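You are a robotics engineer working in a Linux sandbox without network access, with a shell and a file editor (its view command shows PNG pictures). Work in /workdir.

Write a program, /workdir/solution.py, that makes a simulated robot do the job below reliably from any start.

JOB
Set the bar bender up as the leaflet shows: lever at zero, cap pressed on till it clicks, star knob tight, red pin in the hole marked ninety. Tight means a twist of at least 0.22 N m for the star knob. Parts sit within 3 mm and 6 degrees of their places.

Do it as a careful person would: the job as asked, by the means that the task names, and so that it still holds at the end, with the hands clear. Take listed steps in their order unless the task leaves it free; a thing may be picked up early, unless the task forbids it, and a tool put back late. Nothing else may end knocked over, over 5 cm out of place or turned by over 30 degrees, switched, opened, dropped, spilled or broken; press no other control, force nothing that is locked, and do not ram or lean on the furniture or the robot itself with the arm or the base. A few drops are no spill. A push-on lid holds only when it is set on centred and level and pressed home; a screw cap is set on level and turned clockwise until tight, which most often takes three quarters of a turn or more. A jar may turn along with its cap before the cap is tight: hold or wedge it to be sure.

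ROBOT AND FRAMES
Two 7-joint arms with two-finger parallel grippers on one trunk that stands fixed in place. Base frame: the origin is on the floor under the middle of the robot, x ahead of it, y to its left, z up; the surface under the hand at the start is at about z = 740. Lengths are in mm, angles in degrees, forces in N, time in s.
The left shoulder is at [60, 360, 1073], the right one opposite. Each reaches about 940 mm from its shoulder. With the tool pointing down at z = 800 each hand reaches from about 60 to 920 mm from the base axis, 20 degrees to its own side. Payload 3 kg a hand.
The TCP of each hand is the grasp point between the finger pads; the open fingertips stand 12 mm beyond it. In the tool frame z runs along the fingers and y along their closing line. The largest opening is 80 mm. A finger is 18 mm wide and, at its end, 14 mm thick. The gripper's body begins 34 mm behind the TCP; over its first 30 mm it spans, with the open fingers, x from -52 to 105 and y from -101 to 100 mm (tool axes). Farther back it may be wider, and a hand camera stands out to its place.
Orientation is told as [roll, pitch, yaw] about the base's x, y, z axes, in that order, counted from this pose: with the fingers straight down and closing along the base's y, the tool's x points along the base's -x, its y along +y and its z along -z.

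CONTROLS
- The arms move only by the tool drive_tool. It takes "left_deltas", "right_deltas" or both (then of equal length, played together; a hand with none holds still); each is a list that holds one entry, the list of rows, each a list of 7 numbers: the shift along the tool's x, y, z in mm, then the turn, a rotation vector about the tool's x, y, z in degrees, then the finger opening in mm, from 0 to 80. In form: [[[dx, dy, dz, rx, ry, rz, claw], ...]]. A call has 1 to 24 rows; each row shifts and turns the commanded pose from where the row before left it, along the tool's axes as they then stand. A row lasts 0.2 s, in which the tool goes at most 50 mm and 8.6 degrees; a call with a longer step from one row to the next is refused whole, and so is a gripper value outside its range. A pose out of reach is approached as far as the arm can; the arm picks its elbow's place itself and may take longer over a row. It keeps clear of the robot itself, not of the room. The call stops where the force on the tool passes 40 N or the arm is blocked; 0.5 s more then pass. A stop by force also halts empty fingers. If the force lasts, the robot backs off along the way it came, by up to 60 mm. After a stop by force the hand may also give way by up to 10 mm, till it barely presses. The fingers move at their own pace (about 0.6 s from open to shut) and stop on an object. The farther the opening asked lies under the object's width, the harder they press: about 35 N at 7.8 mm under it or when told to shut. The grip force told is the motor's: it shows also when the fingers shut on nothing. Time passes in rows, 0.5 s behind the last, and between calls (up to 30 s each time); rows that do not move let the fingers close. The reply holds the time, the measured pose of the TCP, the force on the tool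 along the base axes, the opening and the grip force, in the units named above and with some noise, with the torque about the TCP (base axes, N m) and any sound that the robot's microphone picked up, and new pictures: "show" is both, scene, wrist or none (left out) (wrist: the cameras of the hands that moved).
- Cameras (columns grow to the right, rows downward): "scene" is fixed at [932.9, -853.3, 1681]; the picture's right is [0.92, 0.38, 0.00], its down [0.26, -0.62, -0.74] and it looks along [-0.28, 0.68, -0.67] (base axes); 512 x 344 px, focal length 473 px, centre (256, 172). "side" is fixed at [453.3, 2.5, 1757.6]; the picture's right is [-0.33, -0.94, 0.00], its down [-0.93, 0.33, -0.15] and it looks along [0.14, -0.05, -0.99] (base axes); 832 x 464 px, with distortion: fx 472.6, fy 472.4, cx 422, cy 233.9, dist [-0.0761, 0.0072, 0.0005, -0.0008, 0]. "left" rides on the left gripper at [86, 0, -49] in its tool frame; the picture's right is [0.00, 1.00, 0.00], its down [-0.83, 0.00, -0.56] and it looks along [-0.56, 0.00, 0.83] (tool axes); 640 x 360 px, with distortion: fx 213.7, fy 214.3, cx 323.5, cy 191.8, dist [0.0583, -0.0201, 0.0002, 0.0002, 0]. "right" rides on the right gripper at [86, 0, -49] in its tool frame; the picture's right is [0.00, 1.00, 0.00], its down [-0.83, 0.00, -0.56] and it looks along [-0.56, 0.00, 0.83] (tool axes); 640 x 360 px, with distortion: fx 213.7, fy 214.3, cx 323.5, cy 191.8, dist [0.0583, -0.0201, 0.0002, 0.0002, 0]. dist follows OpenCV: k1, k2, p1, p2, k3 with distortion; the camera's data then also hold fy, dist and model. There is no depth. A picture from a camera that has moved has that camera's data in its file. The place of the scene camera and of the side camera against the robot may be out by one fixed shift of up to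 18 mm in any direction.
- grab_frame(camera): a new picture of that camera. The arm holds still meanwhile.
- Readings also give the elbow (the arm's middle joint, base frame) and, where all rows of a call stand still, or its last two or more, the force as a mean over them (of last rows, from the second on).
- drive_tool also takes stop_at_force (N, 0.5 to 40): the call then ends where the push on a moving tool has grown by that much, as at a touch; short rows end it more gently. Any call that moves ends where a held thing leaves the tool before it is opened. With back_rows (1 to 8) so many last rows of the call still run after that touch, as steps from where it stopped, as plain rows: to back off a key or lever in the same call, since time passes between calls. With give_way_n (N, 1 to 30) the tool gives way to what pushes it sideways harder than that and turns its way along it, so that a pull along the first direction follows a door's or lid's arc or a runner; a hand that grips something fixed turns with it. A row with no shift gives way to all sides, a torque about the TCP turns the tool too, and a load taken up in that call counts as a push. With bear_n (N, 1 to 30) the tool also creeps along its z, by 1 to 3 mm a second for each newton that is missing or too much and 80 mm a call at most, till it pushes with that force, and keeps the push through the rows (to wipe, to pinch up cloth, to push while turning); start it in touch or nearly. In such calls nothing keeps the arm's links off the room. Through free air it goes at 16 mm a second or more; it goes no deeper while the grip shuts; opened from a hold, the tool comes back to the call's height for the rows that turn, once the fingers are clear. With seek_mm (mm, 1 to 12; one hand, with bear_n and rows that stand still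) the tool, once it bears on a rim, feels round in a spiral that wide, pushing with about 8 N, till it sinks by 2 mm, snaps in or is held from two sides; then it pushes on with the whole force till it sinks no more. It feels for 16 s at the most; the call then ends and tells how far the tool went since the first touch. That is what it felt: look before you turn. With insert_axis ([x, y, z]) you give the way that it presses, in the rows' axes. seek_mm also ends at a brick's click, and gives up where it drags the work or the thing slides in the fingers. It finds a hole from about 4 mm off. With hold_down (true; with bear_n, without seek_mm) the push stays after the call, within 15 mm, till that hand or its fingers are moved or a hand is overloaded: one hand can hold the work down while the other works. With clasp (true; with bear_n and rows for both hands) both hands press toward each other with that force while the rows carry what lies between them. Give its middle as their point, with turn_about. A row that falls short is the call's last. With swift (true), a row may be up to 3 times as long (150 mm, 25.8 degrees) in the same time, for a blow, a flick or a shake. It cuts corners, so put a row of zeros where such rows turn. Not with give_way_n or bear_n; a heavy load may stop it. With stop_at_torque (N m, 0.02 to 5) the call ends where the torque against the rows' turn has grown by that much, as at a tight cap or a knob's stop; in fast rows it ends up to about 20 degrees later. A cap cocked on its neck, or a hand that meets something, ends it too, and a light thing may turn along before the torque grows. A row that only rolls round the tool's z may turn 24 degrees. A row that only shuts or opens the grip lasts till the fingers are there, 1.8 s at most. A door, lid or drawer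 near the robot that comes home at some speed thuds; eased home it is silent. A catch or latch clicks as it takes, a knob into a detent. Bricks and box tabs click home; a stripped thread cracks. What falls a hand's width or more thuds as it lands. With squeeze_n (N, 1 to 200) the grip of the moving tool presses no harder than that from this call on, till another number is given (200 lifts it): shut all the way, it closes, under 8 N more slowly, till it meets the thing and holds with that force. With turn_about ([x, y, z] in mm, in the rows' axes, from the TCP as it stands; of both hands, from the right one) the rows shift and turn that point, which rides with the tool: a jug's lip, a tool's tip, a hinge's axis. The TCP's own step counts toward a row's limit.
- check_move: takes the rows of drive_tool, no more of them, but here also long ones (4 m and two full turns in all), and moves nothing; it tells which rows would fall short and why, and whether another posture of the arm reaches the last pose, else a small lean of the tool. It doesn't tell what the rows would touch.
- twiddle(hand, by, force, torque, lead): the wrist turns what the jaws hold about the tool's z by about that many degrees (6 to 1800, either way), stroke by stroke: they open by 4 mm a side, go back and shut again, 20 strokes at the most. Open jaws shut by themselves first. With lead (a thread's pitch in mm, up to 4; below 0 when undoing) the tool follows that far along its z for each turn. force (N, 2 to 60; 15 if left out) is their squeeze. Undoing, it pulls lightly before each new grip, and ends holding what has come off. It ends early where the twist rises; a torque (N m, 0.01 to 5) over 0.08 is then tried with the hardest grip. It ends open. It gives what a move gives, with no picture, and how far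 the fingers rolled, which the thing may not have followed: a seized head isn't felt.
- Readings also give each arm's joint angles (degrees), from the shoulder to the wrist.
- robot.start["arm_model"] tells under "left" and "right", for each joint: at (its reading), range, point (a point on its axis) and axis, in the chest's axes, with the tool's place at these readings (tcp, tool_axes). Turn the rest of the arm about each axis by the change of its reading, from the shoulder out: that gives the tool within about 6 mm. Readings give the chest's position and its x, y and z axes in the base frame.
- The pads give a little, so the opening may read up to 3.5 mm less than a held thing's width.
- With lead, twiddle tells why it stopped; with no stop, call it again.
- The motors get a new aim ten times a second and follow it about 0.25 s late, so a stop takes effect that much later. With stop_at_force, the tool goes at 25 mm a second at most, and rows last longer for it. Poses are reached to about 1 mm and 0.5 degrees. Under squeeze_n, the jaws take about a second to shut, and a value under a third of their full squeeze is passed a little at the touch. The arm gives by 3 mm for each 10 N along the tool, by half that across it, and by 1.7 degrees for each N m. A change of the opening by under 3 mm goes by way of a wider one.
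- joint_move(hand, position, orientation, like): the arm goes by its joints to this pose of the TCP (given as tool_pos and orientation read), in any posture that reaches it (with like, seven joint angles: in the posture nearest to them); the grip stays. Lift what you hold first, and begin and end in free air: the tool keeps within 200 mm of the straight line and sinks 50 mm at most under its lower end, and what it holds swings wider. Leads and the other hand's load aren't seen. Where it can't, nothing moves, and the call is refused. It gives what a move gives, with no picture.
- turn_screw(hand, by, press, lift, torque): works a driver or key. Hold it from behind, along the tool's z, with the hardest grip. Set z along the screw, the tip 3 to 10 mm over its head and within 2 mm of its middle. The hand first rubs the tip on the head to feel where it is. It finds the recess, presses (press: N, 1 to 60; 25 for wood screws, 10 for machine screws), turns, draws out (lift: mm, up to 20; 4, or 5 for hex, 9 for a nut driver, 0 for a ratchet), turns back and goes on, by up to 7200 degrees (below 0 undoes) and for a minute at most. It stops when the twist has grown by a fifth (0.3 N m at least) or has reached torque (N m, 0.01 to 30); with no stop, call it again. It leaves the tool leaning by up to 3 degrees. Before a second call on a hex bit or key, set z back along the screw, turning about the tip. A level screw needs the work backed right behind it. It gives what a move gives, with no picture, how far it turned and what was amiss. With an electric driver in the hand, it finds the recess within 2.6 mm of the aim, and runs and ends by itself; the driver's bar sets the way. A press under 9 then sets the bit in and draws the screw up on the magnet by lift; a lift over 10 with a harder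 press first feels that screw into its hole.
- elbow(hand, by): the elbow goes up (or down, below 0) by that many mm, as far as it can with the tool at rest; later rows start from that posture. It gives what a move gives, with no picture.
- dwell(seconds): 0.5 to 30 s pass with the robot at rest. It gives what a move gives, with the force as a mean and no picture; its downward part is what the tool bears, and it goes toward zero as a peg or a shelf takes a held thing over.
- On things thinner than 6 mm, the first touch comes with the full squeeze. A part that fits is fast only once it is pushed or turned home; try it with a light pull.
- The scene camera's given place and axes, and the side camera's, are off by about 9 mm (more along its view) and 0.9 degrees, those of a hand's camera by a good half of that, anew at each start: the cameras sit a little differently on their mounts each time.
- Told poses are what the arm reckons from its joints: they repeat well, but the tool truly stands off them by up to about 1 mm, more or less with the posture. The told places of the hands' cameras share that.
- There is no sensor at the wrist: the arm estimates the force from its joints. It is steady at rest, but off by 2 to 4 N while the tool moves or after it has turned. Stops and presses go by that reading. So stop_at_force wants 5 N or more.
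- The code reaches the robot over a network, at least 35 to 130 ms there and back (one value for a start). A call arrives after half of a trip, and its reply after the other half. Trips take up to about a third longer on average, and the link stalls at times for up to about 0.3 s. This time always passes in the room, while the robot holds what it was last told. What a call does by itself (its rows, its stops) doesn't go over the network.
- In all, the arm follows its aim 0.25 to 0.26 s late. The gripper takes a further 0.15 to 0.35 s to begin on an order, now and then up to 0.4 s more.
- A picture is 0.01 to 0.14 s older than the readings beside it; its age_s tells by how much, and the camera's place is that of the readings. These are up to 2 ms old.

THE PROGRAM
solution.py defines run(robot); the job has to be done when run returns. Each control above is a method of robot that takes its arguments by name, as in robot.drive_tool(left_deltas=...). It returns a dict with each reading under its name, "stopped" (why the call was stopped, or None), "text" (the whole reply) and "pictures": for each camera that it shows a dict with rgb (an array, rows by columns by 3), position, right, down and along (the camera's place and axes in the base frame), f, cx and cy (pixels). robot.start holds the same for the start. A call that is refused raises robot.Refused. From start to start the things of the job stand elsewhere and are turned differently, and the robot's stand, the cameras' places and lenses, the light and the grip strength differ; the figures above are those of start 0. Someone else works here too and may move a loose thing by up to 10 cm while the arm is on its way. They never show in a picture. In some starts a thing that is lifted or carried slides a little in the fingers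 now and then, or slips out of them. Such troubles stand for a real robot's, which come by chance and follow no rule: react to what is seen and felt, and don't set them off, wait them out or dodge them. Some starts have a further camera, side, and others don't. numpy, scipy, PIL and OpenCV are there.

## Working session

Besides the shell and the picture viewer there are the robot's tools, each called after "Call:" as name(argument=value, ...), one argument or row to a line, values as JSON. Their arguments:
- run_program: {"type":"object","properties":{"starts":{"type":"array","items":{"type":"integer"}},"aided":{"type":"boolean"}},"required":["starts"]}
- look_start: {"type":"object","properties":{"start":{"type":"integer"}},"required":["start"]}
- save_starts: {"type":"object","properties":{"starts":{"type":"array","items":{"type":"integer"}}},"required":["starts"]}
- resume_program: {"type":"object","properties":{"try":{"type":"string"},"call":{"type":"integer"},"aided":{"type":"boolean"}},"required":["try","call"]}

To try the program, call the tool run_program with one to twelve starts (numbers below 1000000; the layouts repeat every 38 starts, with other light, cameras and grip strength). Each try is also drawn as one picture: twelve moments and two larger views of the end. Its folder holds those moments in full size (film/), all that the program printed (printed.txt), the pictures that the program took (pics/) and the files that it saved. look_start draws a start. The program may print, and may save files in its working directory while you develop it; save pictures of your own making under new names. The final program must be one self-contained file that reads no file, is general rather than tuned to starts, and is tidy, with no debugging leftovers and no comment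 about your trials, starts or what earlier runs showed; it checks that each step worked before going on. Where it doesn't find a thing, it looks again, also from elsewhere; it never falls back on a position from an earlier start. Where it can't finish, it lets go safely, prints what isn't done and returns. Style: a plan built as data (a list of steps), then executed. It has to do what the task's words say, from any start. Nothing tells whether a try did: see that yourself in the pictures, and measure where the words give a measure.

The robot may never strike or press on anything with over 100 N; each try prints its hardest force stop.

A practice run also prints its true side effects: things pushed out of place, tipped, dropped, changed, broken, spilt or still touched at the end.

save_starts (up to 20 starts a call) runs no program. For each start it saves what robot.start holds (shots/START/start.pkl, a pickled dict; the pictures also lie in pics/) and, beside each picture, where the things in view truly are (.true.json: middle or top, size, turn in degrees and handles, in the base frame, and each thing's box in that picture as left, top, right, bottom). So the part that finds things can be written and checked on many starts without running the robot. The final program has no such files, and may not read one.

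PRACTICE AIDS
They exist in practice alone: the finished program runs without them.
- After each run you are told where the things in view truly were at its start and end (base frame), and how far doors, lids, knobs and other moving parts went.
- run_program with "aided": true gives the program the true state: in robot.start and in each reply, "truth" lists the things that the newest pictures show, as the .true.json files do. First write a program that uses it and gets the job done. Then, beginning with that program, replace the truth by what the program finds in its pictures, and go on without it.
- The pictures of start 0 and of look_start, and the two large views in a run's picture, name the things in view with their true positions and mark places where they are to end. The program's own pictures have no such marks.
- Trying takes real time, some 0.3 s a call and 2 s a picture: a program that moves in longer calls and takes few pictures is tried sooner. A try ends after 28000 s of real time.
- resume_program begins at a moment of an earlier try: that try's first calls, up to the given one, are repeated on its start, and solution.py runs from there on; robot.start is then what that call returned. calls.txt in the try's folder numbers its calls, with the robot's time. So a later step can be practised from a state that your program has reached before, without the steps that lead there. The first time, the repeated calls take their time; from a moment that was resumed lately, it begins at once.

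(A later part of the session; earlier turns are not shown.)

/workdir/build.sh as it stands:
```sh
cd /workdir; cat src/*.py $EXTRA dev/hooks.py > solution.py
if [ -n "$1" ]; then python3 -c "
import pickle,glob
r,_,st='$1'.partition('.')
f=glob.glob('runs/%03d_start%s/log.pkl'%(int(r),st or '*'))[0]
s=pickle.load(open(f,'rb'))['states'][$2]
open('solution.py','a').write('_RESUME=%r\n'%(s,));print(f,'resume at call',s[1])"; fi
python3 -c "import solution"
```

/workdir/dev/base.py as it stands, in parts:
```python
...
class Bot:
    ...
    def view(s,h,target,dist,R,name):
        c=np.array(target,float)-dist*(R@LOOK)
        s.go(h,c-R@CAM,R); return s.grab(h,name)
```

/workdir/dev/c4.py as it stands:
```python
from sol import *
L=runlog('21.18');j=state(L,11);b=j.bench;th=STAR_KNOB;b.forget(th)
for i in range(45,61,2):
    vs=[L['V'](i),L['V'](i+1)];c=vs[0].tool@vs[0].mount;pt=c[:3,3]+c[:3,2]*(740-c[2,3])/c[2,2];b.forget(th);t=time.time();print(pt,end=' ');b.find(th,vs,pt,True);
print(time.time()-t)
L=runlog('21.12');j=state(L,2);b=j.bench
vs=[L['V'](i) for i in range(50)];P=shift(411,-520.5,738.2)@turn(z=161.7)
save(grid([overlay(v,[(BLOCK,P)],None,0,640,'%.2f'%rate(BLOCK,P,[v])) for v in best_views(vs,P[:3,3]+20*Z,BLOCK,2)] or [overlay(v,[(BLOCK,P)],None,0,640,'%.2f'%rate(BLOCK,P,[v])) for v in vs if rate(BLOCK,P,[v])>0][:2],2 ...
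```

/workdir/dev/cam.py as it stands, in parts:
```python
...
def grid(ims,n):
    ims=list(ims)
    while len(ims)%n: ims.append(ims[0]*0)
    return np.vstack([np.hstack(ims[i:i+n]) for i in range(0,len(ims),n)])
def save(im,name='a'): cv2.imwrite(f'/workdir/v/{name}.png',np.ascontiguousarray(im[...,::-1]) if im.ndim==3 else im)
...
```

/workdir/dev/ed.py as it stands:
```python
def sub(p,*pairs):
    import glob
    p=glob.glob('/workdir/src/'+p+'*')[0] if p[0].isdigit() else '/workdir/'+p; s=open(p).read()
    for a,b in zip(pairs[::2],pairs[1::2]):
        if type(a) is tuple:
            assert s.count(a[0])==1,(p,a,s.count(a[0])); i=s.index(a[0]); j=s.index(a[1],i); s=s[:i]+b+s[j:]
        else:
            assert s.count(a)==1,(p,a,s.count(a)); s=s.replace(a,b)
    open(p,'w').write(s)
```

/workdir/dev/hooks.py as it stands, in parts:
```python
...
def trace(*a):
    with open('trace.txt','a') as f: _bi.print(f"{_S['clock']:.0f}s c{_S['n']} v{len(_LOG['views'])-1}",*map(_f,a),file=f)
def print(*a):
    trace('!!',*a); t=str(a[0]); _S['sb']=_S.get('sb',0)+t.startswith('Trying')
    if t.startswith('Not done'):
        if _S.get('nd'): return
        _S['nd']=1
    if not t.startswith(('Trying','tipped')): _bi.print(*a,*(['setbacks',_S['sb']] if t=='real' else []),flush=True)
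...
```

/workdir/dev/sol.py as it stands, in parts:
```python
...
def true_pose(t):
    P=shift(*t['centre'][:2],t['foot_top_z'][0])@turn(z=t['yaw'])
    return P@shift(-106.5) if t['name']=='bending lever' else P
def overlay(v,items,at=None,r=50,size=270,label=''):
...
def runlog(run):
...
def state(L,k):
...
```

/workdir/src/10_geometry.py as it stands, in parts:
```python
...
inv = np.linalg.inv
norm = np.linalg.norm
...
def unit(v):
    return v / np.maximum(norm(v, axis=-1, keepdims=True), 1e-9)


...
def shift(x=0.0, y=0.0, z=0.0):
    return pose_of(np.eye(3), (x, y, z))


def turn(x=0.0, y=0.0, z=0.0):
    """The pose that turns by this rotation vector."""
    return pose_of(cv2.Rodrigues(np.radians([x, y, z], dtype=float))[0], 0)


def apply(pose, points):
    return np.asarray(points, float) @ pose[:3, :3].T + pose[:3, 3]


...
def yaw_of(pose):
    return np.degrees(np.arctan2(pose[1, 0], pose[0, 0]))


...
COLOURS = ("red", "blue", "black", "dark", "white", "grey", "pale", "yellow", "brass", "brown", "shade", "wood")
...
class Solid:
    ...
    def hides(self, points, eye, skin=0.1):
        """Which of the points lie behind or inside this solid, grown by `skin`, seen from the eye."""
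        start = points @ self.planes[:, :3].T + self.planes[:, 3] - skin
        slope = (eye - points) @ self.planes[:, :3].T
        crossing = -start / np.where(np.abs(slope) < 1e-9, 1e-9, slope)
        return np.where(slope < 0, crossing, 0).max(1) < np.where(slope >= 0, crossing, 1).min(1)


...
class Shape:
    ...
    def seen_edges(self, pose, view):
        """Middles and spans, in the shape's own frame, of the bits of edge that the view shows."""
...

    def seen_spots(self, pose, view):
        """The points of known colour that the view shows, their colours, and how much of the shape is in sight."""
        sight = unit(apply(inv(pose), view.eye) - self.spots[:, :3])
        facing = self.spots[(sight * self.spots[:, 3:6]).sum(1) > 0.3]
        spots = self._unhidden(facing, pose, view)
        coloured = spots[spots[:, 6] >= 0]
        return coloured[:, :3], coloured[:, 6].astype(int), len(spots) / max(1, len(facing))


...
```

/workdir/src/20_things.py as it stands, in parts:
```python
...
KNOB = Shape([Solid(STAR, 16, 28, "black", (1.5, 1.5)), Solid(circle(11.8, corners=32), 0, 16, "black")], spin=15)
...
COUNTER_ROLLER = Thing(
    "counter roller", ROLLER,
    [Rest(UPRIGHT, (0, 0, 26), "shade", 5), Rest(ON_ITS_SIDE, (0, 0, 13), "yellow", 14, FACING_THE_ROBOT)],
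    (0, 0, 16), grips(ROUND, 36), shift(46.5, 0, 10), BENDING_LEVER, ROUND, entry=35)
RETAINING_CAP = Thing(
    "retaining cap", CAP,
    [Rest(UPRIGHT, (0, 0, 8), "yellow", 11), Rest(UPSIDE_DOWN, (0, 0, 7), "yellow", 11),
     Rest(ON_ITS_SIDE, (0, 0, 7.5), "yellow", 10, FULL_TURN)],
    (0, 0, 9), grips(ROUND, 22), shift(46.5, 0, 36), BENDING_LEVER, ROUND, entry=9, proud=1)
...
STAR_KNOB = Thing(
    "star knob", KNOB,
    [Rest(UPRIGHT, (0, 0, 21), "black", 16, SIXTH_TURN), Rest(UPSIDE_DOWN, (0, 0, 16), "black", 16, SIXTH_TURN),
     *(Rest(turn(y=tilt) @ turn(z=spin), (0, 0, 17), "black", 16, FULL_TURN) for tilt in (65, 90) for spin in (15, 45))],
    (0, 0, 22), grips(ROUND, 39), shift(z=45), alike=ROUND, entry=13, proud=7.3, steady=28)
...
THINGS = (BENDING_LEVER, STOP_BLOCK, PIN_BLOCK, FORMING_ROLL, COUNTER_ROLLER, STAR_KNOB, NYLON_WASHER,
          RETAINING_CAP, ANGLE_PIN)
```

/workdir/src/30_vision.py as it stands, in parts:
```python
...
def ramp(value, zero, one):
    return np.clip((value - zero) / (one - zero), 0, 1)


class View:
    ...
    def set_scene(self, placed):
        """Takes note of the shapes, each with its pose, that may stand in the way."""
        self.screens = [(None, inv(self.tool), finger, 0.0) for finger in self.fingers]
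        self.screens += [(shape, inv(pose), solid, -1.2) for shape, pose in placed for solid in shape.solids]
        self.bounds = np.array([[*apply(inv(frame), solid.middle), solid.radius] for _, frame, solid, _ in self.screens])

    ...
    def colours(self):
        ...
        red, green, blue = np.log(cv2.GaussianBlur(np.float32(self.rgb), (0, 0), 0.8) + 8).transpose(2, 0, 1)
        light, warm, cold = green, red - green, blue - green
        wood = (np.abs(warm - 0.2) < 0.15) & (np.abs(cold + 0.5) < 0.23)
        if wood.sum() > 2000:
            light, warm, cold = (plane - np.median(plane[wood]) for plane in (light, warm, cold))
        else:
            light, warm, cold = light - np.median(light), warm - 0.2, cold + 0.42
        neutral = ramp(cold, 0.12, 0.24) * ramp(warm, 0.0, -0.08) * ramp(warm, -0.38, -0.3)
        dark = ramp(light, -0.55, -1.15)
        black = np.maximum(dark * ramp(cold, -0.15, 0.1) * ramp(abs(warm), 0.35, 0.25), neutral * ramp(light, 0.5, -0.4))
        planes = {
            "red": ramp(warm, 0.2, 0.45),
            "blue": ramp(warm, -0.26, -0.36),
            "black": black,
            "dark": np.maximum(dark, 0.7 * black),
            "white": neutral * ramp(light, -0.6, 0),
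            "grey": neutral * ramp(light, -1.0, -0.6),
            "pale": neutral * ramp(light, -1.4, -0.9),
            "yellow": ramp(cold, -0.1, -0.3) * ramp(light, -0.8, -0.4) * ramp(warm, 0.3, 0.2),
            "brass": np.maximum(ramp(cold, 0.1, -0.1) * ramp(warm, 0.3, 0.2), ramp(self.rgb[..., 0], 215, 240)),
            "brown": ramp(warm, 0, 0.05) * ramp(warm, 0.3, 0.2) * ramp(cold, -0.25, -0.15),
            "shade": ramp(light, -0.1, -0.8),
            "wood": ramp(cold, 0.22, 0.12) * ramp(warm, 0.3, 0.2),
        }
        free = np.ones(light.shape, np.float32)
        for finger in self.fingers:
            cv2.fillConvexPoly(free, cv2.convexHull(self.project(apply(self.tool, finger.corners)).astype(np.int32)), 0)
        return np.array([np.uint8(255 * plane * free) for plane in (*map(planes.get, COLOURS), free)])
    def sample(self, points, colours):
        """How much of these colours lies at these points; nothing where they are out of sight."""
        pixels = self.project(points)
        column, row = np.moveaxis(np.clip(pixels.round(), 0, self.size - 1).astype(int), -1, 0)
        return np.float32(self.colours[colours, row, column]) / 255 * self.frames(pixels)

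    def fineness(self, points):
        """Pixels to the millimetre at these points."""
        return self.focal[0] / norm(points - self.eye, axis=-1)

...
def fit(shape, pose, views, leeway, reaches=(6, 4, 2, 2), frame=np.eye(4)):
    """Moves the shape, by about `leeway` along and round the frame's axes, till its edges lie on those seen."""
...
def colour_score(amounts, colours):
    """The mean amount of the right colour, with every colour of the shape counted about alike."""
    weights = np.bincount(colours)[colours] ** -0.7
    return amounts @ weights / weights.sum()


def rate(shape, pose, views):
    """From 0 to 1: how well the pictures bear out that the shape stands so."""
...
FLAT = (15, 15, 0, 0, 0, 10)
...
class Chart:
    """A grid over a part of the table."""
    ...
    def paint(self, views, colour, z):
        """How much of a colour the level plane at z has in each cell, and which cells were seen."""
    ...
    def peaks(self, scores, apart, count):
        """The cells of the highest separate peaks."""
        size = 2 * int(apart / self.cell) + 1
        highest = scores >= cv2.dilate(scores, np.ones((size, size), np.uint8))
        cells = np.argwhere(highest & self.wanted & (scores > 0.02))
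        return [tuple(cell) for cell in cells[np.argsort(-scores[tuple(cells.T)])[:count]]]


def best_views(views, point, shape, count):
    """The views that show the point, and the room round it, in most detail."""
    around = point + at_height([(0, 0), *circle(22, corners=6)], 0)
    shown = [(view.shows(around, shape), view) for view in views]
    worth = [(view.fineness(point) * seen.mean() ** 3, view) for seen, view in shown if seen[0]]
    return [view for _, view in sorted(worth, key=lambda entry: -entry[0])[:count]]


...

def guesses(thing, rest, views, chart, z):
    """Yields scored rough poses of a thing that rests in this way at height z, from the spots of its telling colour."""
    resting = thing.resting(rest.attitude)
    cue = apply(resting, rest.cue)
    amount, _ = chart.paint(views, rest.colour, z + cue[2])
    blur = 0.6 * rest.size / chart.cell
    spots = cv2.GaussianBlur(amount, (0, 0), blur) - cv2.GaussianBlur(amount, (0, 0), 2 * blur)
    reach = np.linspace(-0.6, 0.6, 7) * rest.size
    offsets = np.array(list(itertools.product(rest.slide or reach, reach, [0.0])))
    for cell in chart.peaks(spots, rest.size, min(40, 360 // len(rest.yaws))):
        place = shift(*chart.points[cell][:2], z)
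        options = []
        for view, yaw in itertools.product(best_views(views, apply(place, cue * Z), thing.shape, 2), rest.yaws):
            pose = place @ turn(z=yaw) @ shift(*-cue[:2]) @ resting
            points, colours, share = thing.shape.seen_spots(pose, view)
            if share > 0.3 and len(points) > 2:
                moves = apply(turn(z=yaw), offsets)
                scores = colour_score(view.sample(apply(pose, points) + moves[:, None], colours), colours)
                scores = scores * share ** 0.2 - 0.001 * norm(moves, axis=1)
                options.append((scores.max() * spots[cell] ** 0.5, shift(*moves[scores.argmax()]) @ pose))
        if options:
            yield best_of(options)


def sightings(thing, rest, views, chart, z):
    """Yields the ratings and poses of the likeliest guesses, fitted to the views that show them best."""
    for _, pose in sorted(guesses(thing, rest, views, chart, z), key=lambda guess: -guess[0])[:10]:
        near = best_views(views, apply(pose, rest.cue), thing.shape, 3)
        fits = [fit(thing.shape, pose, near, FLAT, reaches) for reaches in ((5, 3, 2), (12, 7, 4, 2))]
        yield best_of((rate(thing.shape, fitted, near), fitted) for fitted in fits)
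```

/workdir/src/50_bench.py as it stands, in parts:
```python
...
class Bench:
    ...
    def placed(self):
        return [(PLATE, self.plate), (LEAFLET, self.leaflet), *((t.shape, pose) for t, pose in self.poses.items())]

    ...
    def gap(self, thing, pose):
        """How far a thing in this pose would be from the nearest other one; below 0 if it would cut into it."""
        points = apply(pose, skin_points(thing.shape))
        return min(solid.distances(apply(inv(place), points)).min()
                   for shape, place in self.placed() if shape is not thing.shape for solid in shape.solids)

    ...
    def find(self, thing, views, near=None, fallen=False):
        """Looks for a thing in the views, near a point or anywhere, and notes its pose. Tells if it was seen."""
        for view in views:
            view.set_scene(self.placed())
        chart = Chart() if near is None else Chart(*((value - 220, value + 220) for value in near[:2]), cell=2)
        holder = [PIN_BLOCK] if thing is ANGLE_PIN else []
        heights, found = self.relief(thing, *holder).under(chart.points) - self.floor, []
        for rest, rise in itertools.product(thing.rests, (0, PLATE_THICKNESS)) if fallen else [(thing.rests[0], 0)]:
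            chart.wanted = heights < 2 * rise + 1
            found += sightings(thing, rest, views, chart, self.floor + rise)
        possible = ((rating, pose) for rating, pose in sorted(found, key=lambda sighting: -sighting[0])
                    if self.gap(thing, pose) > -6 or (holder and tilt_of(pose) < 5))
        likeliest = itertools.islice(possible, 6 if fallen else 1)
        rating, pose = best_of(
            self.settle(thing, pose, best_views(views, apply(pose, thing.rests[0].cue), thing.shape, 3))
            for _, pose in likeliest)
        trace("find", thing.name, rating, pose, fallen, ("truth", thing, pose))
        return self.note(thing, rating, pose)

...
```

View /workdir/v/a.png

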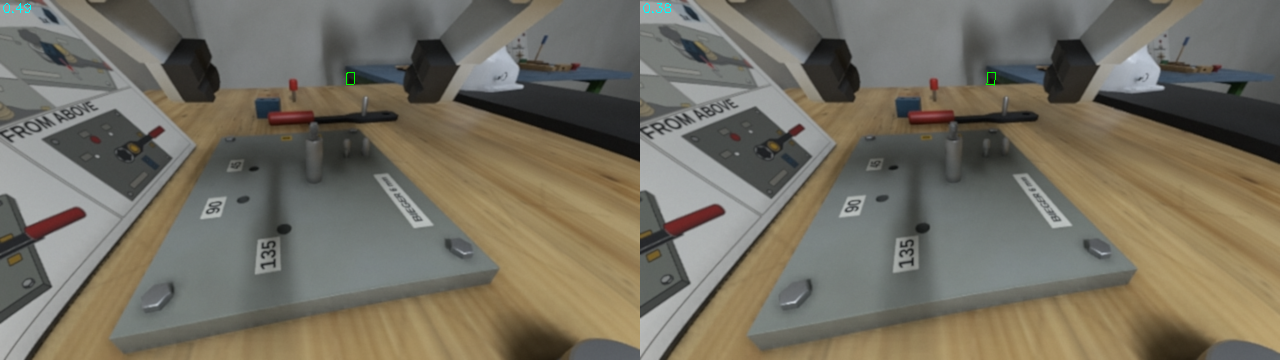

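```bash
cd /workdir/dev && python3 - <<'E'
from ed import sub
sub('10',
'''    def seen_spots(self''','''    def halo(self, pose, view):
        """Points that the view shows just outside the shape's outline."""
        points, _ = self.seen_edges(pose, view)
        points = points[::2] + 4 * unit(points[::2] - self.corners.mean(0))
        eye = apply(inv(pose), view.eye)
        return points[~np.any([solid.hides(2 * points - eye, eye, 2) for solid in self.solids], 0)]

    def seen_spots(self''')
sub('30',
'''for seen, view in shown if seen[0]]''','''for seen, view in shown
             if seen[0] and view.fineness(point) > 0.42]''',
('def guesses(','def sightings'),
'''def likeness(shape, pose, moves, view, colour):
    """For each move of the shape: how well the view has its colours within its outline, and not round it."""
    points, colours, share = shape.seen_spots(pose, view)
    if share < 0.3 or len(points) < 3:
        return np.full(len(moves), 0.2)
    halo = view.sample(apply(pose, shape.halo(pose, view)) + moves[:, None], COLOURS.index(colour))
    inside = colour_score(view.sample(apply(pose, points) + moves[:, None], colours), colours)
    return inside * share ** 0.2 * (1 - 0.7 * halo.sum(1) / max(1, halo.shape[1]))


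def guesses(thing, rest, views, chart, z):
    """Yields scored rough poses of a thing that rests in this way at height z, from the spots of its telling colour."""
    resting = thing.resting(rest.attitude)
    cue = apply(resting, rest.cue)
    amount, _ = chart.paint(views, rest.colour, z + cue[2])
    blur = 0.6 * rest.size / chart.cell
    spots = cv2.GaussianBlur(amount, (0, 0), blur) - cv2.GaussianBlur(amount, (0, 0), 2 * blur)
    reach = np.linspace(-0.6, 0.6, 7) * rest.size
    offsets = np.array(list(itertools.product(rest.slide or reach, reach, [0.0])))
    for cell in chart.peaks(spots, rest.size, min(40, 360 // len(rest.yaws))):
        place = shift(*chart.points[cell][:2], z)
        near, options = best_views(views, apply(place, cue * Z), thing.shape, 2), []
        for yaw in rest.yaws if near else ():
            pose, moves = place @ turn(z=yaw) @ shift(*-cue[:2]) @ resting, apply(turn(z=yaw), offsets)
            scores = np.mean([likeness(thing.shape, pose, moves, view, rest.colour) for view in near], 0)
            scores -= 0.001 * norm(moves, axis=1)
            options.append((scores.max() * spots[cell] ** 0.5, shift(*moves[scores.argmax()]) @ pose))
        yield from sorted(options, key=lambda option: -option[0])[:1 + (len(options) > 10) * 2]


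''',"guess[0])[:10]:","guess[0])[:12]:")
sub('50',"self.gap(thing, pose) > -6","self.gap(thing, pose) > -3.5")
E
sed -i '/^L=runlog(.21.12/,$d' c4.py
cat > c6.py <<'E'
from sol import *
import sol
def tr(*a):
    if a[0]=='find':
        th=a[-1][1];T=TT.get(th.name);c=th.shape.corners
        e=norm(apply(a[3],(c.min(0)+c.max(0))/2)-T['centre']) if T and a[3] is not None else -1
        print(th.name[-6:],'%.2f/%.1f'%(a[2],e),end='  ')
sol.trace=tr
for run in sys.argv[1:]:
    L=runlog(run);j=state(L,2);b=j.bench;vs=[L['V'](i) for i in range(18)];TT={};t=time.time()
    for v in vs: TT.update(v.e['truth'])
    print(run,end=': ')
    for th in THINGS: b.find(th,vs)
    print(round(time.time()-t))
E
export OMP_NUM_THREADS=1; python3 c4.py > /tmp/a & python3 c6.py 21.3 21.11 21.14 21.15 21.16 21.18 21.19 20.5 20.6 20.7 20.9 20.10 20.13 > /tmp/b; wait; cat /tmp/a /tmp/b
```

```text
[705.8  296.91 740.  ] find star knob 0.56 (array([705.4, 398. , 751.5]), 65) True
[779.55 417.15 740.  ] find star knob 0.67 (array([705.6, 397.8, 751.5]), 65) True
[778.9  136.14 740.  ] find star knob 0.47 (array([699.7, 356.4, 760.7]), 90) True
[500.16 417.12 740.  ] find star knob 0.63 (array([705.5, 397.6, 751.5]), 65) True
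[499.26 137.37 740.  ] find star knob 0.35 (array([691.9, -24.1, 767.5]), 65) True
[ 782.66 -134.73  740.  ] find star knob 0.46 (array([980.7, -26.4, 767.5]), 65) True
[ 502.92 -134.98  740.  ] find star knob 0.48 (array([ 288.4, -166.9,  760.7]), 90) True
[697.51  89.45 740.  ] find star knob 0.31 (array([910.6,  54.1, 767.5]), 65) True
18.54075860977173
21.3:  lever 0.68/0.6   block 0.71/0.4   block 0.61/0.6  g roll 0.68/0.8  roller 0.59/0.9  r knob 0.69/0.5  washer 0.78/0.5  ng cap 0.52/0.2  le pin 0.70/1.1  18
21.11:  lever 0.72/0.7   block 0.82/0.9   block 0.81/0.6  g roll 0.77/1.2  roller 0.30/835.4  r knob 0.74/0.7  washer 0.83/0.7  ng cap 0.59/1.1  le pin 0.81/0.5  20
21.14:  lever 0.82/0.4   block 0.66/1.1   block 0.76/0.7  g roll 0.64/0.6  roller 0.82/1.4  r knob 0.75/1.0  washer 0.84/0.1  ng cap 0.68/1.0  le pin 0.83/0.5  17
21.15:  lever 0.77/1.2   block 0.76/0.2   block 0.72/0.3  g roll 0.66/0.5  roller 0.85/0.8  r knob 0.74/0.6  washer 0.80/0.9  ng cap 0.80/0.6  le pin 0.83/0.8  19
21.16:  lever 0.75/0.7   block 0.72/0.9   block 0.62/0.5  g roll 0.78/0.3  roller 0.88/0.3  r knob 0.71/0.7  washer 0.81/0.7  ng cap 0.60/0.4  le pin 0.87/0.6  18
21.18:  lever 0.70/0.4   block 0.82/0.8   block 0.67/0.3  g roll 0.78/0.7  roller 0.79/1.2  r knob 0.71/1.2  washer 0.78/0.5  ng cap 0.33/0.4  le pin 0.82/0.4  20
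21.19:  lever 0.57/0.8   block 0.85/0.6   block 0.74/0.7  g roll 0.67/0.3  roller 0.77/0.9  r knob 0.73/0.9  washer 0.78/0.9  ng cap 0.78/0.9  le pin 0.89/0.8  17
20.5:  lever 0.76/0.5   block 0.81/0.7   block 0.60/1.4  g roll 0.72/0.1  roller 0.71/0.6  r knob 0.69/1.0  washer 0.77/0.8  ng cap 0.66/0.7  le pin 0.74/0.4  15
20.6:  lever 0.79/0.4   block 0.65/0.7   block 0.65/0.7  g roll 0.68/0.4  roller 0.81/0.8  r knob 0.65/1.3  washer 0.79/1.1  ng cap 0.67/0.4  le pin 0.84/0.6  18
20.7:  lever 0.73/0.9   block 0.77/0.7   block 0.68/0.7  g roll 0.66/0.8  roller 0.82/0.4  r knob 0.75/0.4  washer 0.74/0.6  ng cap 0.75/0.5  le pin 0.78/0.4  19
20.9:  lever 0.74/0.6   block 0.73/1.2   block 0.58/1.0  g roll 0.68/0.8  roller 0.83/1.0  r knob 0.71/0.6  washer 0.79/1.0  ng cap 0.65/0.4  le pin 0.79/0.9  17
20.10:  lever 0.78/1.1   block 0.83/0.6   block 0.70/0.5  g roll 0.73/0.2  roller 0.76/0.6  r knob 0.79/0.7  washer 0.82/0.6  ng cap 0.76/1.1  le pin 0.76/0.4  18
20.13:  lever 0.71/0.9   block 0.72/0.8   block 0.73/0.5  g roll 0.71/1.4  roller 0.79/0.6  r knob 0.74/0.5  washer 0.78/0.3  ng cap 0.75/0.7  le pin 0.84/0.7  18
```

```bash
cd /workdir/dev && grep -m2 "find counter" ../runs/021_start11/trace.txt; grep -E "(find|follow) retain" ../runs/021_start18/trace.txt; python3 - <<'E'
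from sol import *
ims=[]
for run,th,P in(('21.11',COUNTER_ROLLER,shift(780,395,740)),('21.18',RETAINING_CAP,shift(571,227,740))):
    L=runlog(run);vs=[L['V'](i) for i in range(18)]
    for v in best_views(vs,apply(P,th.rests[0].cue),th.shape,3):
        s,c,sh=th.shape.seen_spots(P,v)
        ims.append(overlay(v,[(th.shape,P)],P[:3,3]+10*Z,35,220,'%.2f c%.2f l%.2f'%(rate(th.shape,P,[v]),colour_score(v.sample(apply(P,s),c),c),likeness(th.shape,P,np.zeros((1,3)),v,th.rests[0].colour)[0])))
save(grid(ims,6))
E
```

```text
92s c34 v17 find counter roller 0.71 <779.5 395.2 740.0 yaw 0.0> False E[-0.5 0.2 0.0]
91s c34 v17 find retaining cap 0.33 <570.9 227.3 739.9 yaw 0.0> False E[-0.1 0.3 0.3]
117s c38 v19 find retaining cap 0.44 <571.2 226.9 739.9 yaw 0.0> True E[0.2 -0.1 0.3]
213s c90 v30 follow retaining cap 0.85 0.85 [-0.21 0.62 0 0 0 0] E[0.0 0.5 0.3]
217s c93 v31 follow retaining cap 0.82 0.80 [0.00 0.05 0 0 0 0] E[0.0 0.6 0.3]
```

View /workdir/v/a.png

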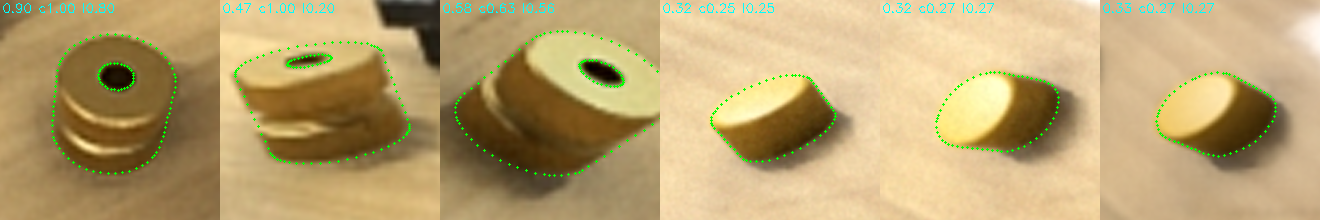

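```bash
cd /workdir/dev && python3 - <<'E'
from ed import sub
sub('30',
('            "yellow": ramp','            "brass"'),
'''            "yellow": ramp(cold - 0.3 * np.minimum(light, 0) - 0.15 * glare, -0.1, -0.3) * ramp(warm, 0.3, 0.2),
''',
'''ramp(self.rgb[..., 0], 215, 240)),''','''glare),''',
'''        dark = ramp(light, -0.55, -1.15)
''','''        dark, glare = ramp(light, -0.55, -1.15), ramp(np.float32(self.rgb[..., 0]), 220, 245)
''',
('def likeness(','def guesses'),
'''def likeness(shape, pose, moves, views, colour):
    """For each move of the shape: how well the views have its colours within its outline, and not round it."""
    scores, count = np.zeros(len(moves)), 0.3
    for view in views:
        points, colours, share = shape.seen_spots(pose, view)
        if share > 0.3 and len(points) > 2:
            inside = view.sample(apply(pose, points) + moves[:, None], colours)
            halo = view.sample(apply(pose, shape.halo(pose, view)) + moves[:, None], COLOURS.index(colour))
            scores += colour_score(inside, colours) * share ** 0.2 * (1 - 0.7 * halo.sum(1) / max(1, halo.shape[1]))
            count += 1
    return scores / count


''',
('''            scores = np.mean([likeness''','''            options.append'''),
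'''            scores = likeness(thing.shape, pose, moves, near, rest.colour) - 0.001 * norm(moves, axis=1)
''')
E
export OMP_NUM_THREADS=1; python3 c6.py 21.3 21.11 21.14 21.15 21.16 21.18 21.19 17.1 17.2 > /tmp/a & python3 c6.py 20.5 20.6 20.7 20.9 20.10 20.13 17.4 17.8 > /tmp/b; wait; cat /tmp/a /tmp/b
```

```text
21.3:  lever 0.68/0.6   block 0.71/0.4   block 0.61/0.6  g roll 0.68/0.8  roller 0.59/0.9  r knob 0.69/0.5  washer 0.78/0.5  ng cap 0.69/0.2  le pin 0.70/1.1  18
21.11:  lever 0.72/0.7   block 0.82/0.9   block 0.81/0.6  g roll 0.77/1.2  roller 0.71/0.5  r knob 0.74/0.7  washer 0.83/0.7  ng cap 0.76/1.1  le pin 0.81/0.5  18
21.14:  lever 0.82/0.4   block 0.65/1.1   block 0.76/0.7  g roll 0.64/0.6  roller 0.80/1.4  r knob 0.75/1.0  washer 0.84/0.1  ng cap 0.81/1.0  le pin 0.83/0.5  19
21.15:  lever 0.77/1.2   block 0.76/0.2   block 0.72/0.3  g roll 0.66/0.5  roller 0.83/0.8  r knob 0.74/0.6  washer 0.80/0.9  ng cap 0.83/0.6  le pin 0.83/0.8  17
21.16:  lever 0.75/0.7   block 0.72/0.9   block 0.62/0.5  g roll 0.78/0.3  roller 0.87/0.3  r knob 0.71/0.7  washer 0.81/0.7  ng cap 0.81/0.4  le pin 0.87/0.6  18
21.18:  lever 0.70/0.4   block 0.82/0.8   block 0.67/0.3  g roll 0.78/0.7  roller 0.78/1.2  r knob 0.71/1.2  washer 0.78/0.5  ng cap 0.61/0.4  le pin 0.82/0.4  23
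21.19:  lever 0.57/0.8   block 0.85/0.6   block 0.74/0.7  g roll 0.67/0.3  roller 0.74/0.9  r knob 0.73/0.9  washer 0.78/0.9  ng cap 0.82/0.9  le pin 0.89/0.8  17
17.1:  lever 0.70/0.9   block 0.83/0.8   block 0.58/0.7  g roll 0.65/0.7  roller 0.81/0.3  r knob 0.74/1.1  washer 0.76/0.7  ng cap 0.74/0.4  le pin 0.73/0.7  19
17.2:  lever 0.76/0.6   block 0.82/0.9   block 0.62/0.7  g roll 0.75/0.9  roller 0.80/1.0  r knob 0.28/3.1  washer 0.80/0.8  ng cap 0.65/0.7  le pin 0.81/0.6  18
20.5:  lever 0.76/0.5   block 0.81/0.7   block 0.60/1.4  g roll 0.72/0.1  roller 0.71/0.6  r knob 0.69/1.0  washer 0.77/0.8  ng cap 0.69/0.7  le pin 0.74/0.4  15
20.6:  lever 0.79/0.4   block 0.65/0.7   block 0.65/0.7  g roll 0.68/0.4  roller 0.79/0.8  r knob 0.65/1.3  washer 0.79/1.1  ng cap 0.80/0.4  le pin 0.84/0.6  17
20.7:  lever 0.73/0.9   block 0.77/0.7   block 0.68/0.7  g roll 0.66/0.8  roller 0.81/0.4  r knob 0.75/0.4  washer 0.74/0.6  ng cap 0.83/0.5  le pin 0.78/0.4  19
20.9:  lever 0.74/0.6   block 0.73/1.2   block 0.58/1.0  g roll 0.68/0.8  roller 0.83/1.0  r knob 0.71/0.6  washer 0.79/1.0  ng cap 0.81/0.4  le pin 0.79/0.9  18
20.10:  lever 0.78/1.1   block 0.83/0.6   block 0.70/0.5  g roll 0.73/0.2  roller 0.75/0.6  r knob 0.79/0.7  washer 0.82/0.6  ng cap 0.84/1.1  le pin 0.76/0.4  19
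20.13:  lever 0.71/0.9   block 0.72/0.8   block 0.73/0.5  g roll 0.71/1.4  roller 0.76/0.6  r knob 0.74/0.5  washer 0.78/0.3  ng cap 0.79/0.7  le pin 0.84/0.7  21
17.4:  lever 0.72/0.8   block 0.83/1.0   block 0.70/0.8  g roll 0.65/0.2  roller 0.75/0.7  r knob 0.78/0.9  washer 0.75/0.8  ng cap 0.84/0.5  le pin 0.86/0.9  23
17.8:  lever 0.75/1.0   block 0.63/0.9   block 0.60/0.6  g roll 0.69/0.7  roller 0.81/1.0  r knob 0.75/0.8  washer 0.79/0.5  ng cap 0.86/0.5  le pin 0.84/0.5  19
```

```bash
cd /workdir/dev && grep -E "(find|follow) star" ../runs/017_start2/trace.txt; python3 - <<'E'
from sol import *
L=runlog('17.2');vs=[L['V'](i) for i in range(18)];j=state(L,3);b=j.bench;th=STAR_KNOB
TT={}
for v in vs: TT.update(v.e['truth']);v.set_scene(b.placed())
P=true_pose(TT['star knob']);print(P[:3,3],yaw_of(P)%60)
ch=Chart();near=best_views(vs,apply(P,th.rests[0].cue),th.shape,3);ims=[]
for s,p in sorted(guesses(th,th.rests[0],vs,ch,b.floor),key=lambda g:-g[0])[:3]: print(s,p[:3,3],yaw_of(p))
for y in range(0,60,10):
    Q=fit(KNOB,shift(*P[:3,3])@turn(z=y),near,FLAT);print(y,rate(KNOB,Q,near),yaw_of(Q)%60,Q[:3,3])
E
```

```text
96s c34 v17 find star knob 0.68 <791.4 57.3 740.0 yaw 19.5 tilt 4> False E[0.2 0.3 -1.0 tilt 3/4]
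167s c65 v24 follow star knob 0.83 0.83 [-0.19 -0.58 0 0 0 0.45] E[-0.0 -0.3 -1.0 tilt 3/4]
559s c275 v65 follow star knob 0.82 0.82 [-0.13 0.97 0 0 0 -0.56] E[-0.1 0.7 -1.0 tilt 3/4]
564s c278 v66 follow star knob 0.86 0.88 [0.08 0.01 0 0 0 0.27] E[-0.1 0.7 -1.0 tilt 3/4]
[791.  58. 739.] 19.0
0.3305747467807753 [790.89  58.1  739.41] 50.0
0.17811008651972168 [903.43 -76.14 739.41] 29.999999999999996
0.17707903598853186 [ 562.66 -237.89  739.41] 29.999999999999996
0 0.6650658029476296 21.12355549848171 [791.75  58.87 739.  ]
10 0.6647305176587787 21.14883739983454 [791.75  58.88 739.  ]
20 0.6647741038485012 21.158404529314772 [791.75  58.88 739.  ]
30 0.6651549989656389 21.172260942949944 [791.75  58.88 739.  ]
40 0.6649896800574681 21.188912089003022 [791.75  58.88 739.  ]
50 0.30814904288400763 42.68543917874182 [791.22  56.3  739.  ]
```

```bash
cd /workdir/dev && python3 - <<'E'
from ed import sub
sub('30',"[:1 + (len(options) > 10) * 2]","[:3]")
E
cd /workdir && sh build.sh
```

```text
(no output)
```

Call:
run_program(
  starts=[11,12,16,17,18,7,10],
  aided=true,
)

```text
start 11: the program ran to its end; ended at 713 s after 267 calls; force stops 0; side effects: none; picture: runs/022_start11/film.png
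truly, at the start (base frame, mm): bending lever middle [798.0, -70.0, 762.0], turned -6.0 degrees; counter roller middle [780.0, 395.0, 753.0], turned 171.0 degrees; forming roll middle [687.0, 379.0, 753.0], turned 9.0 degrees; nylon washer middle [683.0, 505.0, 744.0], turned -132.0 degrees; stop block middle [585.0, -193.0, 758.0], turned -101.0 degrees; angle pin middle [863.0, -168.0, 768.0], turned 163.0 degrees; retaining cap middle [595.0, 257.0, 747.0], turned 127.0 degrees; star knob middle [850.0, 424.0, 754.0], turned -102.0 degrees; pin block middle [805.0, -220.0, 755.0], turned -90.0 degrees
truly, at the end (base frame, mm): bending lever middle [755.0, 24.0, 778.0], turned -90.0 degrees; counter roller middle [755.0, 83.0, 779.0], turned 142.0 degrees; forming roll middle [755.0, 130.0, 779.0], turned 9.0 degrees; nylon washer middle [755.0, 130.0, 796.0], turned -132.0 degrees; stop block middle [697.0, 87.0, 774.0], turned -90.0 degrees; angle pin middle [822.0, 151.0, 768.0], turned -177.0 degrees; retaining cap middle [756.0, 83.0, 801.0], turned 127.0 degrees; star knob middle [755.0, 130.0, 815.0], turned -129.0 degrees
The bar bender is set up.
real 833 cpu 74 MB 230 setbacks 0

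start 12: the program ran to its end; ended at 713 s after 253 calls; force stops 0; side effects: none; picture: runs/022_start12/film.png
truly, at the start (base frame, mm): bending lever middle [577.0, -94.0, 762.0], turned 1.0 degrees; counter roller middle [711.0, 542.0, 753.0], turned 63.0 degrees; forming roll middle [564.0, 311.0, 753.0], turned -57.0 degrees; nylon washer middle [705.0, 321.0, 744.0], turned 39.0 degrees; stop block middle [705.0, -151.0, 758.0], turned -99.0 degrees; angle pin middle [643.0, -274.0, 768.0], turned -167.0 degrees; retaining cap middle [520.0, 528.0, 747.0], turned -62.0 degrees; star knob middle [647.0, 429.0, 754.0], turned 137.0 degrees; pin block middle [705.0, -220.0, 755.0], turned -90.0 degrees
truly, at the end (base frame, mm): bending lever middle [655.0, 24.0, 778.0], turned -90.0 degrees; counter roller middle [655.0, 84.0, 779.0], turned 63.0 degrees; forming roll middle [655.0, 130.0, 779.0], turned -57.0 degrees; nylon washer middle [655.0, 131.0, 796.0], turned 39.0 degrees; stop block middle [597.0, 87.0, 774.0], turned 90.0 degrees; angle pin middle [722.0, 151.0, 768.0], turned -178.0 degrees; retaining cap middle [655.0, 84.0, 801.0], turned -64.0 degrees; star knob middle [655.0, 130.0, 815.0], turned 107.0 degrees
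The bar bender is set up.
real 901 cpu 72 MB 234 setbacks 1

start 16: the program ran to its end; ended at 739 s after 282 calls; force stops 0; side effects: none; picture: runs/022_start16/film.png
truly, at the start (base frame, mm): bending lever middle [648.0, -325.0, 762.0], turned 1.0 degrees; counter roller middle [485.0, 108.0, 753.0], turned 34.0 degrees; forming roll middle [413.0, 196.0, 753.0], turned 84.0 degrees; nylon washer middle [589.0, 175.0, 744.0], turned -71.0 degrees; stop block middle [731.0, -252.0, 758.0], turned 95.0 degrees; angle pin middle [642.0, -553.0, 768.0], turned -137.0 degrees; retaining cap middle [578.0, 116.0, 747.0], turned 178.0 degrees; star knob middle [872.0, 274.0, 754.0], turned -123.0 degrees; pin block middle [705.0, -420.0, 755.0], turned -90.0 degrees; leaflet middle [889.0, -21.0, 873.0], turned -86.0 degrees
truly, at the end (base frame, mm): bending lever middle [655.0, -176.0, 778.0], turned -90.0 degrees; counter roller middle [655.0, -116.0, 779.0], turned 25.0 degrees; forming roll middle [655.0, -70.0, 779.0], turned 84.0 degrees; nylon washer middle [655.0, -70.0, 796.0], turned -71.0 degrees; stop block middle [597.0, -113.0, 774.0], turned -90.0 degrees; angle pin middle [722.0, -50.0, 768.0], turned -137.0 degrees; retaining cap middle [655.0, -117.0, 800.0], turned 175.0 degrees; star knob middle [655.0, -70.0, 815.0], turned -156.0 degrees
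The bar bender is set up.
real 878 cpu 74 MB 230 setbacks 2

start 17: the program ran to its end; ended at 736 s after 271 calls; force stops 0; side effects: none; picture: runs/022_start17/film.png
truly, at the start (base frame, mm): bending lever middle [620.0, -174.0, 762.0], turned 0.0 degrees; counter roller middle [630.0, -85.0, 753.0], turned 102.0 degrees; forming roll middle [801.0, 162.0, 753.0], turned -5.0 degrees; nylon washer middle [493.0, 137.0, 744.0], turned -94.0 degrees; stop block middle [598.0, -326.0, 758.0], turned -132.0 degrees; angle pin middle [790.0, -271.0, 768.0], turned 36.0 degrees; retaining cap middle [660.0, 274.0, 747.0], turned 110.0 degrees; star knob middle [721.0, 258.0, 754.0], turned 54.0 degrees; pin block middle [705.0, -270.0, 755.0], turned -90.0 degrees
truly, at the end (base frame, mm): bending lever middle [656.0, -26.0, 778.0], turned -90.0 degrees; counter roller middle [656.0, 33.0, 779.0], turned 162.0 degrees; forming roll middle [655.0, 80.0, 779.0], turned -85.0 degrees; nylon washer middle [655.0, 80.0, 796.0], turned -94.0 degrees; stop block middle [597.0, 37.0, 774.0], turned 90.0 degrees; angle pin middle [722.0, 101.0, 768.0], turned 36.0 degrees; retaining cap middle [656.0, 33.0, 800.0], turned 110.0 degrees; star knob middle [655.0, 80.0, 815.0], turned 40.0 degrees
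The bar bender is set up.
real 855 cpu 77 MB 230 setbacks 0

start 18: the program ran to its end; ended at 745 s after 284 calls; force stops 0; side effects: none; picture: runs/022_start18/film.png
truly, at the start (base frame, mm): bending lever middle [673.0, -145.0, 762.0], turned 5.0 degrees; counter roller middle [865.0, 116.0, 753.0], turned 71.0 degrees; forming roll middle [542.0, 317.0, 753.0], turned 13.0 degrees; nylon washer middle [719.0, 309.0, 744.0], turned -106.0 degrees; stop block middle [586.0, -315.0, 758.0], turned 63.0 degrees; angle pin middle [836.0, -216.0, 768.0], turned -42.0 degrees; retaining cap middle [571.0, 227.0, 747.0], turned -92.0 degrees; star knob middle [706.0, 452.0, 754.0], turned -180.0 degrees; pin block middle [755.0, -270.0, 755.0], turned -90.0 degrees
truly, at the end (base frame, mm): bending lever middle [705.0, -26.0, 778.0], turned -90.0 degrees; counter roller middle [705.0, 33.0, 779.0], turned 120.0 degrees; forming roll middle [705.0, 80.0, 779.0], turned 13.0 degrees; nylon washer middle [705.0, 80.0, 796.0], turned -106.0 degrees; stop block middle [647.0, 37.0, 774.0], turned -90.0 degrees; angle pin middle [772.0, 100.0, 768.0], turned -22.0 degrees; retaining cap middle [706.0, 33.0, 801.0], turned -93.0 degrees; star knob middle [705.0, 80.0, 815.0], turned 160.0 degrees
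The bar bender is set up.
real 909 cpu 84 MB 229 setbacks 1

start 7: the program ran to its end; ended at 669 s after 245 calls; force stops 0; side effects: none; picture: runs/022_start7/film.png
truly, at the start (base frame, mm): bending lever middle [761.0, -186.0, 762.0], turned -3.0 degrees; counter roller middle [813.0, 346.0, 753.0], turned 166.0 degrees; forming roll middle [814.0, 427.0, 753.0], turned -124.0 degrees; nylon washer middle [734.0, 313.0, 744.0], turned 164.0 degrees; stop block middle [552.0, -178.0, 758.0], turned -134.0 degrees; angle pin middle [660.0, -243.0, 768.0], turned -173.0 degrees; retaining cap middle [740.0, 374.0, 747.0], turned -53.0 degrees; star knob middle [796.0, 235.0, 754.0], turned -102.0 degrees; pin block middle [805.0, -320.0, 755.0], turned -90.0 degrees
truly, at the end (base frame, mm): bending lever middle [755.0, -76.0, 778.0], turned -90.0 degrees; counter roller middle [755.0, -17.0, 779.0], turned 166.0 degrees; forming roll middle [755.0, 31.0, 779.0], turned -124.0 degrees; nylon washer middle [755.0, 31.0, 796.0], turned 164.0 degrees; stop block middle [697.0, -12.0, 774.0], turned 90.0 degrees; angle pin middle [822.0, 51.0, 768.0], turned -143.0 degrees; retaining cap middle [755.0, -16.0, 800.0], turned -53.0 degrees; star knob middle [755.0, 30.0, 815.0], turned -124.0 degrees
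The bar bender is set up.
real 791 cpu 70 MB 229 setbacks 0

start 10: the program ran to its end; ended at 735 s after 263 calls; force stops 0; side effects: none; picture: runs/022_start10/film.png
truly, at the start (base frame, mm): bending lever middle [533.0, -221.0, 762.0], turned 7.0 degrees; counter roller middle [638.0, 172.0, 753.0], turned 70.0 degrees; forming roll middle [722.0, 147.0, 753.0], turned 101.0 degrees; nylon washer middle [419.0, 0.0, 744.0], turned 135.0 degrees; stop block middle [470.0, -325.0, 758.0], turned 109.0 degrees; angle pin middle [767.0, -345.0, 768.0], turned -164.0 degrees; retaining cap middle [396.0, 234.0, 747.0], turned 34.0 degrees; star knob middle [578.0, 361.0, 754.0], turned 143.0 degrees; pin block middle [705.0, -370.0, 755.0], turned -90.0 degrees
truly, at the end (base frame, mm): bending lever middle [653.0, -126.0, 778.0], turned -91.0 degrees; counter roller middle [655.0, -66.0, 779.0], turned 72.0 degrees; forming roll middle [655.0, -20.0, 779.0], turned 101.0 degrees; nylon washer middle [655.0, -20.0, 796.0], turned 135.0 degrees; stop block middle [597.0, -63.0, 774.0], turned -90.0 degrees; angle pin middle [722.0, 1.0, 768.0], turned -164.0 degrees; retaining cap middle [655.0, -66.0, 801.0], turned 34.0 degrees; star knob middle [655.0, -20.0, 815.0], turned 116.0 degrees
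The bar bender is set up.
real 914 cpu 72 MB 233 setbacks 1
```

```bash
cd /workdir && cat > dev/sum.sh <<'E'
for d in /workdir/runs/$1_start*; do echo "--- ${d##*/}"; grep -E "!! Try|heard|twist \S+ \[|press \[|seek|again|on seat bending" $d/trace.txt | grep -v "left the tool {" | sed -e 's/; the commanded.*//' -e "s/drive_tool {'stop_at_force': //" | cut -c1-${2:-150}; done
E
sh dev/sum.sh 022
```

```text
--- 022_start10
158s c56 v21 on seat bending lever 0.85 0.65 [-0.23 -0.37 0 0 0 -0.78] E[0.3 0.4 0.8 yaw 0.4]
164s c59 v23 on seat bending lever 0.86 0.67 [-0.13 -0.09 0 0 0 -0.73] E[0.5 0.7 0.8 yaw 0.4]
179s c69 v25 !! Trying to put the counter roller on the lever's stud: the counter roller or a thing beside it lies differently now.
264s c116 v33   * 32}  {'heard': 'snap'} [-8.7, -3.9, 19.1] [-0.12, 0.17, 0.0] 0.00
264s c116 v33 press [-0.07 -0.11 -1.98 0.14 -0.04 -0.10] [-8.70 -3.90 19.10]
633s c209 v46 twist -0.13 [0 0.48]
708s c251 v54   * drive_tool {'bear_n': 10, 'seek_mm': 4.0} row 3 (right hand): it sank and bears again, or is held from two sides {'the right tool we
708s c251 v54 seek [-1.76 0.59 0.64 -0.84 -0.07 0.23]
717s c257 v57 on seat bending lever 0.23 0.03 [-0.00 0.08 0 0 0 111.52] E[100.6 145.8 0.8 yaw -67.3]
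721s c259 v58 on seat bending lever 0.77 0.61 [-0.26 0.38 0 0 0 -0.81] E[0.2 0.2 0.8 yaw 0.4]
--- 022_start11
166s c56 v21 on seat bending lever 0.80 0.64 [-0.40 -0.31 0 0 0 0.38] E[0.2 0.5 0.1 yaw 0.5]
171s c59 v23 on seat bending lever 0.86 0.68 [-0.52 -0.10 0 0 0 0.36] E[0.0 0.7 0.1 yaw 0.5]
254s c104 v31   * 32}  {'heard': 'snap'} [-10.2, 4.4, 19.9] [0.02, 0.03, -0.13] 0.00
254s c104 v31 press [0.22 -0.12 -0.68 -0.17 -0.47 -0.10] [-10.20 4.40 19.90]
558s c191 v44 twist 0.07 [0 0.13 0.28]
691s c257 v57   * drive_tool {'bear_n': 10, 'seek_mm': 4.0} row 3 (left hand): it sank and bears again, or is held from two sides {'the left tool went
691s c257 v57 seek [-2.10 -0.21 0.85 -0.31 -0.11 0.19]
700s c263 v60 on seat bending lever 0.82 0.63 [0.02 -0.05 0 0 0 0.04] E[-0.1 -0.2 0.1 yaw 0.1]
--- 022_start12
165s c56 v21 on seat bending lever 0.82 0.63 [-0.42 -0.05 0 0 0 0.63] E[0.6 0.6 0.1 yaw 0.6]
170s c59 v23 on seat bending lever 0.86 0.66 [-0.24 0.16 0 0 0 0.66] E[0.8 0.8 0.1 yaw 0.7]
266s c107 v31   * 32}  {'heard': 'snap'} [-8.3, -6.9, 19.0] [-0.1, 0.12, 0.0] 0.00
266s c107 v31 press [-0.16 -0.21 -0.70 -0.15 -0.13 0] [-8.30 -6.90 19.00]
599s c193 v44 twist 0.05 [0 0.62]
614s c202 v46 !! Trying to put the stop block on its dowels: the stop block or a thing beside it lies differently now.
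696s c248 v56 on seat bending lever 0.75 0.58 [-0.20 0.14 0 0 0 0.50] E[0.5 0.8 0.1 yaw 0.5]
--- 022_start16
157s c56 v21 on seat bending lever 0.83 0.63 [0.21 -0.11 0 0 0 0.08] E[0.3 -0.3 0.1 yaw -0.0]
162s c59 v23 on seat bending lever 0.86 0.66 [0.07 -0.12 0 0 0 0.13] E[0.2 -0.3 0.1 yaw 0.0]
182s c71 v25 !! Trying to put the counter roller on the lever's stud: the right hand fell short by 9 mm (stopped in row 19 (right hand): the held thin
301s c127 v37   * 32}  {'heard': 'snap'} [-5.2, 5.5, 17.8] [0.07, 0.17, -0.02] 0.00
301s c127 v37 press [0.07 -0.07 -1.19 -0.13 -0.15 -0.20] [-5.20 5.50 17.80]
397s c183 v48 !! Trying to put the star knob on the post: the star knob or a thing beside it lies differently now.
635s c227 v52 twist -0.19 [0 0.54]
713s c270 v60   * drive_tool {'bear_n': 10, 'seek_mm': 4.0} row 3 (right hand): it sank and bears again, or is held from two sides {'the right tool we
713s c270 v60 seek [-1.32 -0.09 1.20 -0.16 0.03 -0.30]
722s c276 v63 on seat bending lever 0.72 0.54 [0.18 -0.03 0 0 0 0.19] E[0.5 -0.2 0.1 yaw 0.1]
--- 022_start17
218s c79 v26 on seat bending lever 0.84 0.65 [0.36 -0.01 0 0 0 0.40] E[0.1 -0.3 0.5 yaw 0.4]
223s c82 v28 on seat bending lever 0.87 0.68 [0.34 -0.03 0 0 0 0.47] E[0.3 -0.3 0.5 yaw 0.4]
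307s c127 v36   * 32}  {'heard': 'snap'} [-8.0, 5.0, 18.5] [0.11, 0.16, -0.09] 0.00
307s c127 v36 press [-0.28 -0.10 -2.24 -0.14 -0.04 -0.20] [-8.00 5.00 18.50]
341s c148 v40 again [0.21 -0.27 16.85 -0.07 -0.14 0.02] [0.10 -1.60 -2.40]
345s c149 v40   * drive_tool {'bear_n': 10, 'seek_mm': 4.0} row 3 (left hand): it sank and bears again, or is held from two sides {'the left tool went
345s c149 v40 seek [0.01 0.23 1.55 -1.57 -0.30 -0.17]
632s c219 v49 twist 0.01 [0 0.20 0.47]
713s c261 v57   * drive_tool {'bear_n': 10, 'seek_mm': 4.0} row 3 (right hand): it sank and bears again, or is held from two sides {'the right tool we
713s c261 v57 seek [-0.69 -0.96 1.03 -0.07 0.13 0.05]
723s c267 v60 on seat bending lever 0.80 0.62 [0.13 0.03 0 0 0 0.52] E[0.1 -0.2 0.5 yaw 0.5]
--- 022_start18
145s c48 v19 !! Trying to put the lever on the post: the right hand fell short by 112 mm (stopped in row 14 (right hand): the held thing left the tool
199s c72 v25 on seat bending lever 0.84 0.64 [-0.11 -0.21 0 0 0 0.14] E[0.2 0.9 0.4 yaw 0.1]
204s c75 v27 on seat bending lever 0.86 0.66 [-0.20 -0.13 0 0 0 0.33] E[0.5 1.0 0.4 yaw 0.3]
274s c114 v34   * drive_tool {'squeeze_n': 200}  {'heard': 'snap'} [-0.6, 0.3, 0.9] [0.05, -0.17, -0.03] 29.80
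296s c121 v35 press [0.07 -0.03 -1.09 -0.09 -0.05 -0.20] [-9.40 -5.60 17.60]
593s c208 v48 twist -0.21 [0 0.14 0.30]
723s c274 v61   * drive_tool {'bear_n': 10, 'seek_mm': 4.0} row 3 (left hand): it sank and bears again, or is held from two sides {'the left tool went
723s c274 v61 seek [-2.01 -0.65 1.14 0.52 -0.35 0.08]
732s c280 v64 on seat bending lever 0.80 0.60 [0.09 0.02 0 0 0 0.21] E[0.5 0.2 0.4 yaw 0.1]
--- 022_start7
167s c56 v21 on seat bending lever 0.86 0.66 [0.09 -0.48 0 0 0 0.07] E[0.6 0.1 0.4 yaw 0.1]
172s c59 v23 on seat bending lever 0.85 0.66 [-0.13 -0.30 0 0 0 0.15] E[0.5 0.3 0.4 yaw 0.2]
268s c107 v31   * 32}  {'heard': 'snap'} [-5.7, -1.0, 16.3] [-0.23, 0.07, -0.09] 0.00
268s c107 v31 press [0.94 0.10 -1.59 0.29 -0.30 -0.10] [-5.70 -1.00 16.30]
573s c194 v44 twist -0.03 [0 0.31]
656s c241 v55 on seat bending lever 0.75 0.56 [-0.01 0.05 0 0 0 -0.04] E[0.3 -0.4 0.4 yaw -0.0]
```

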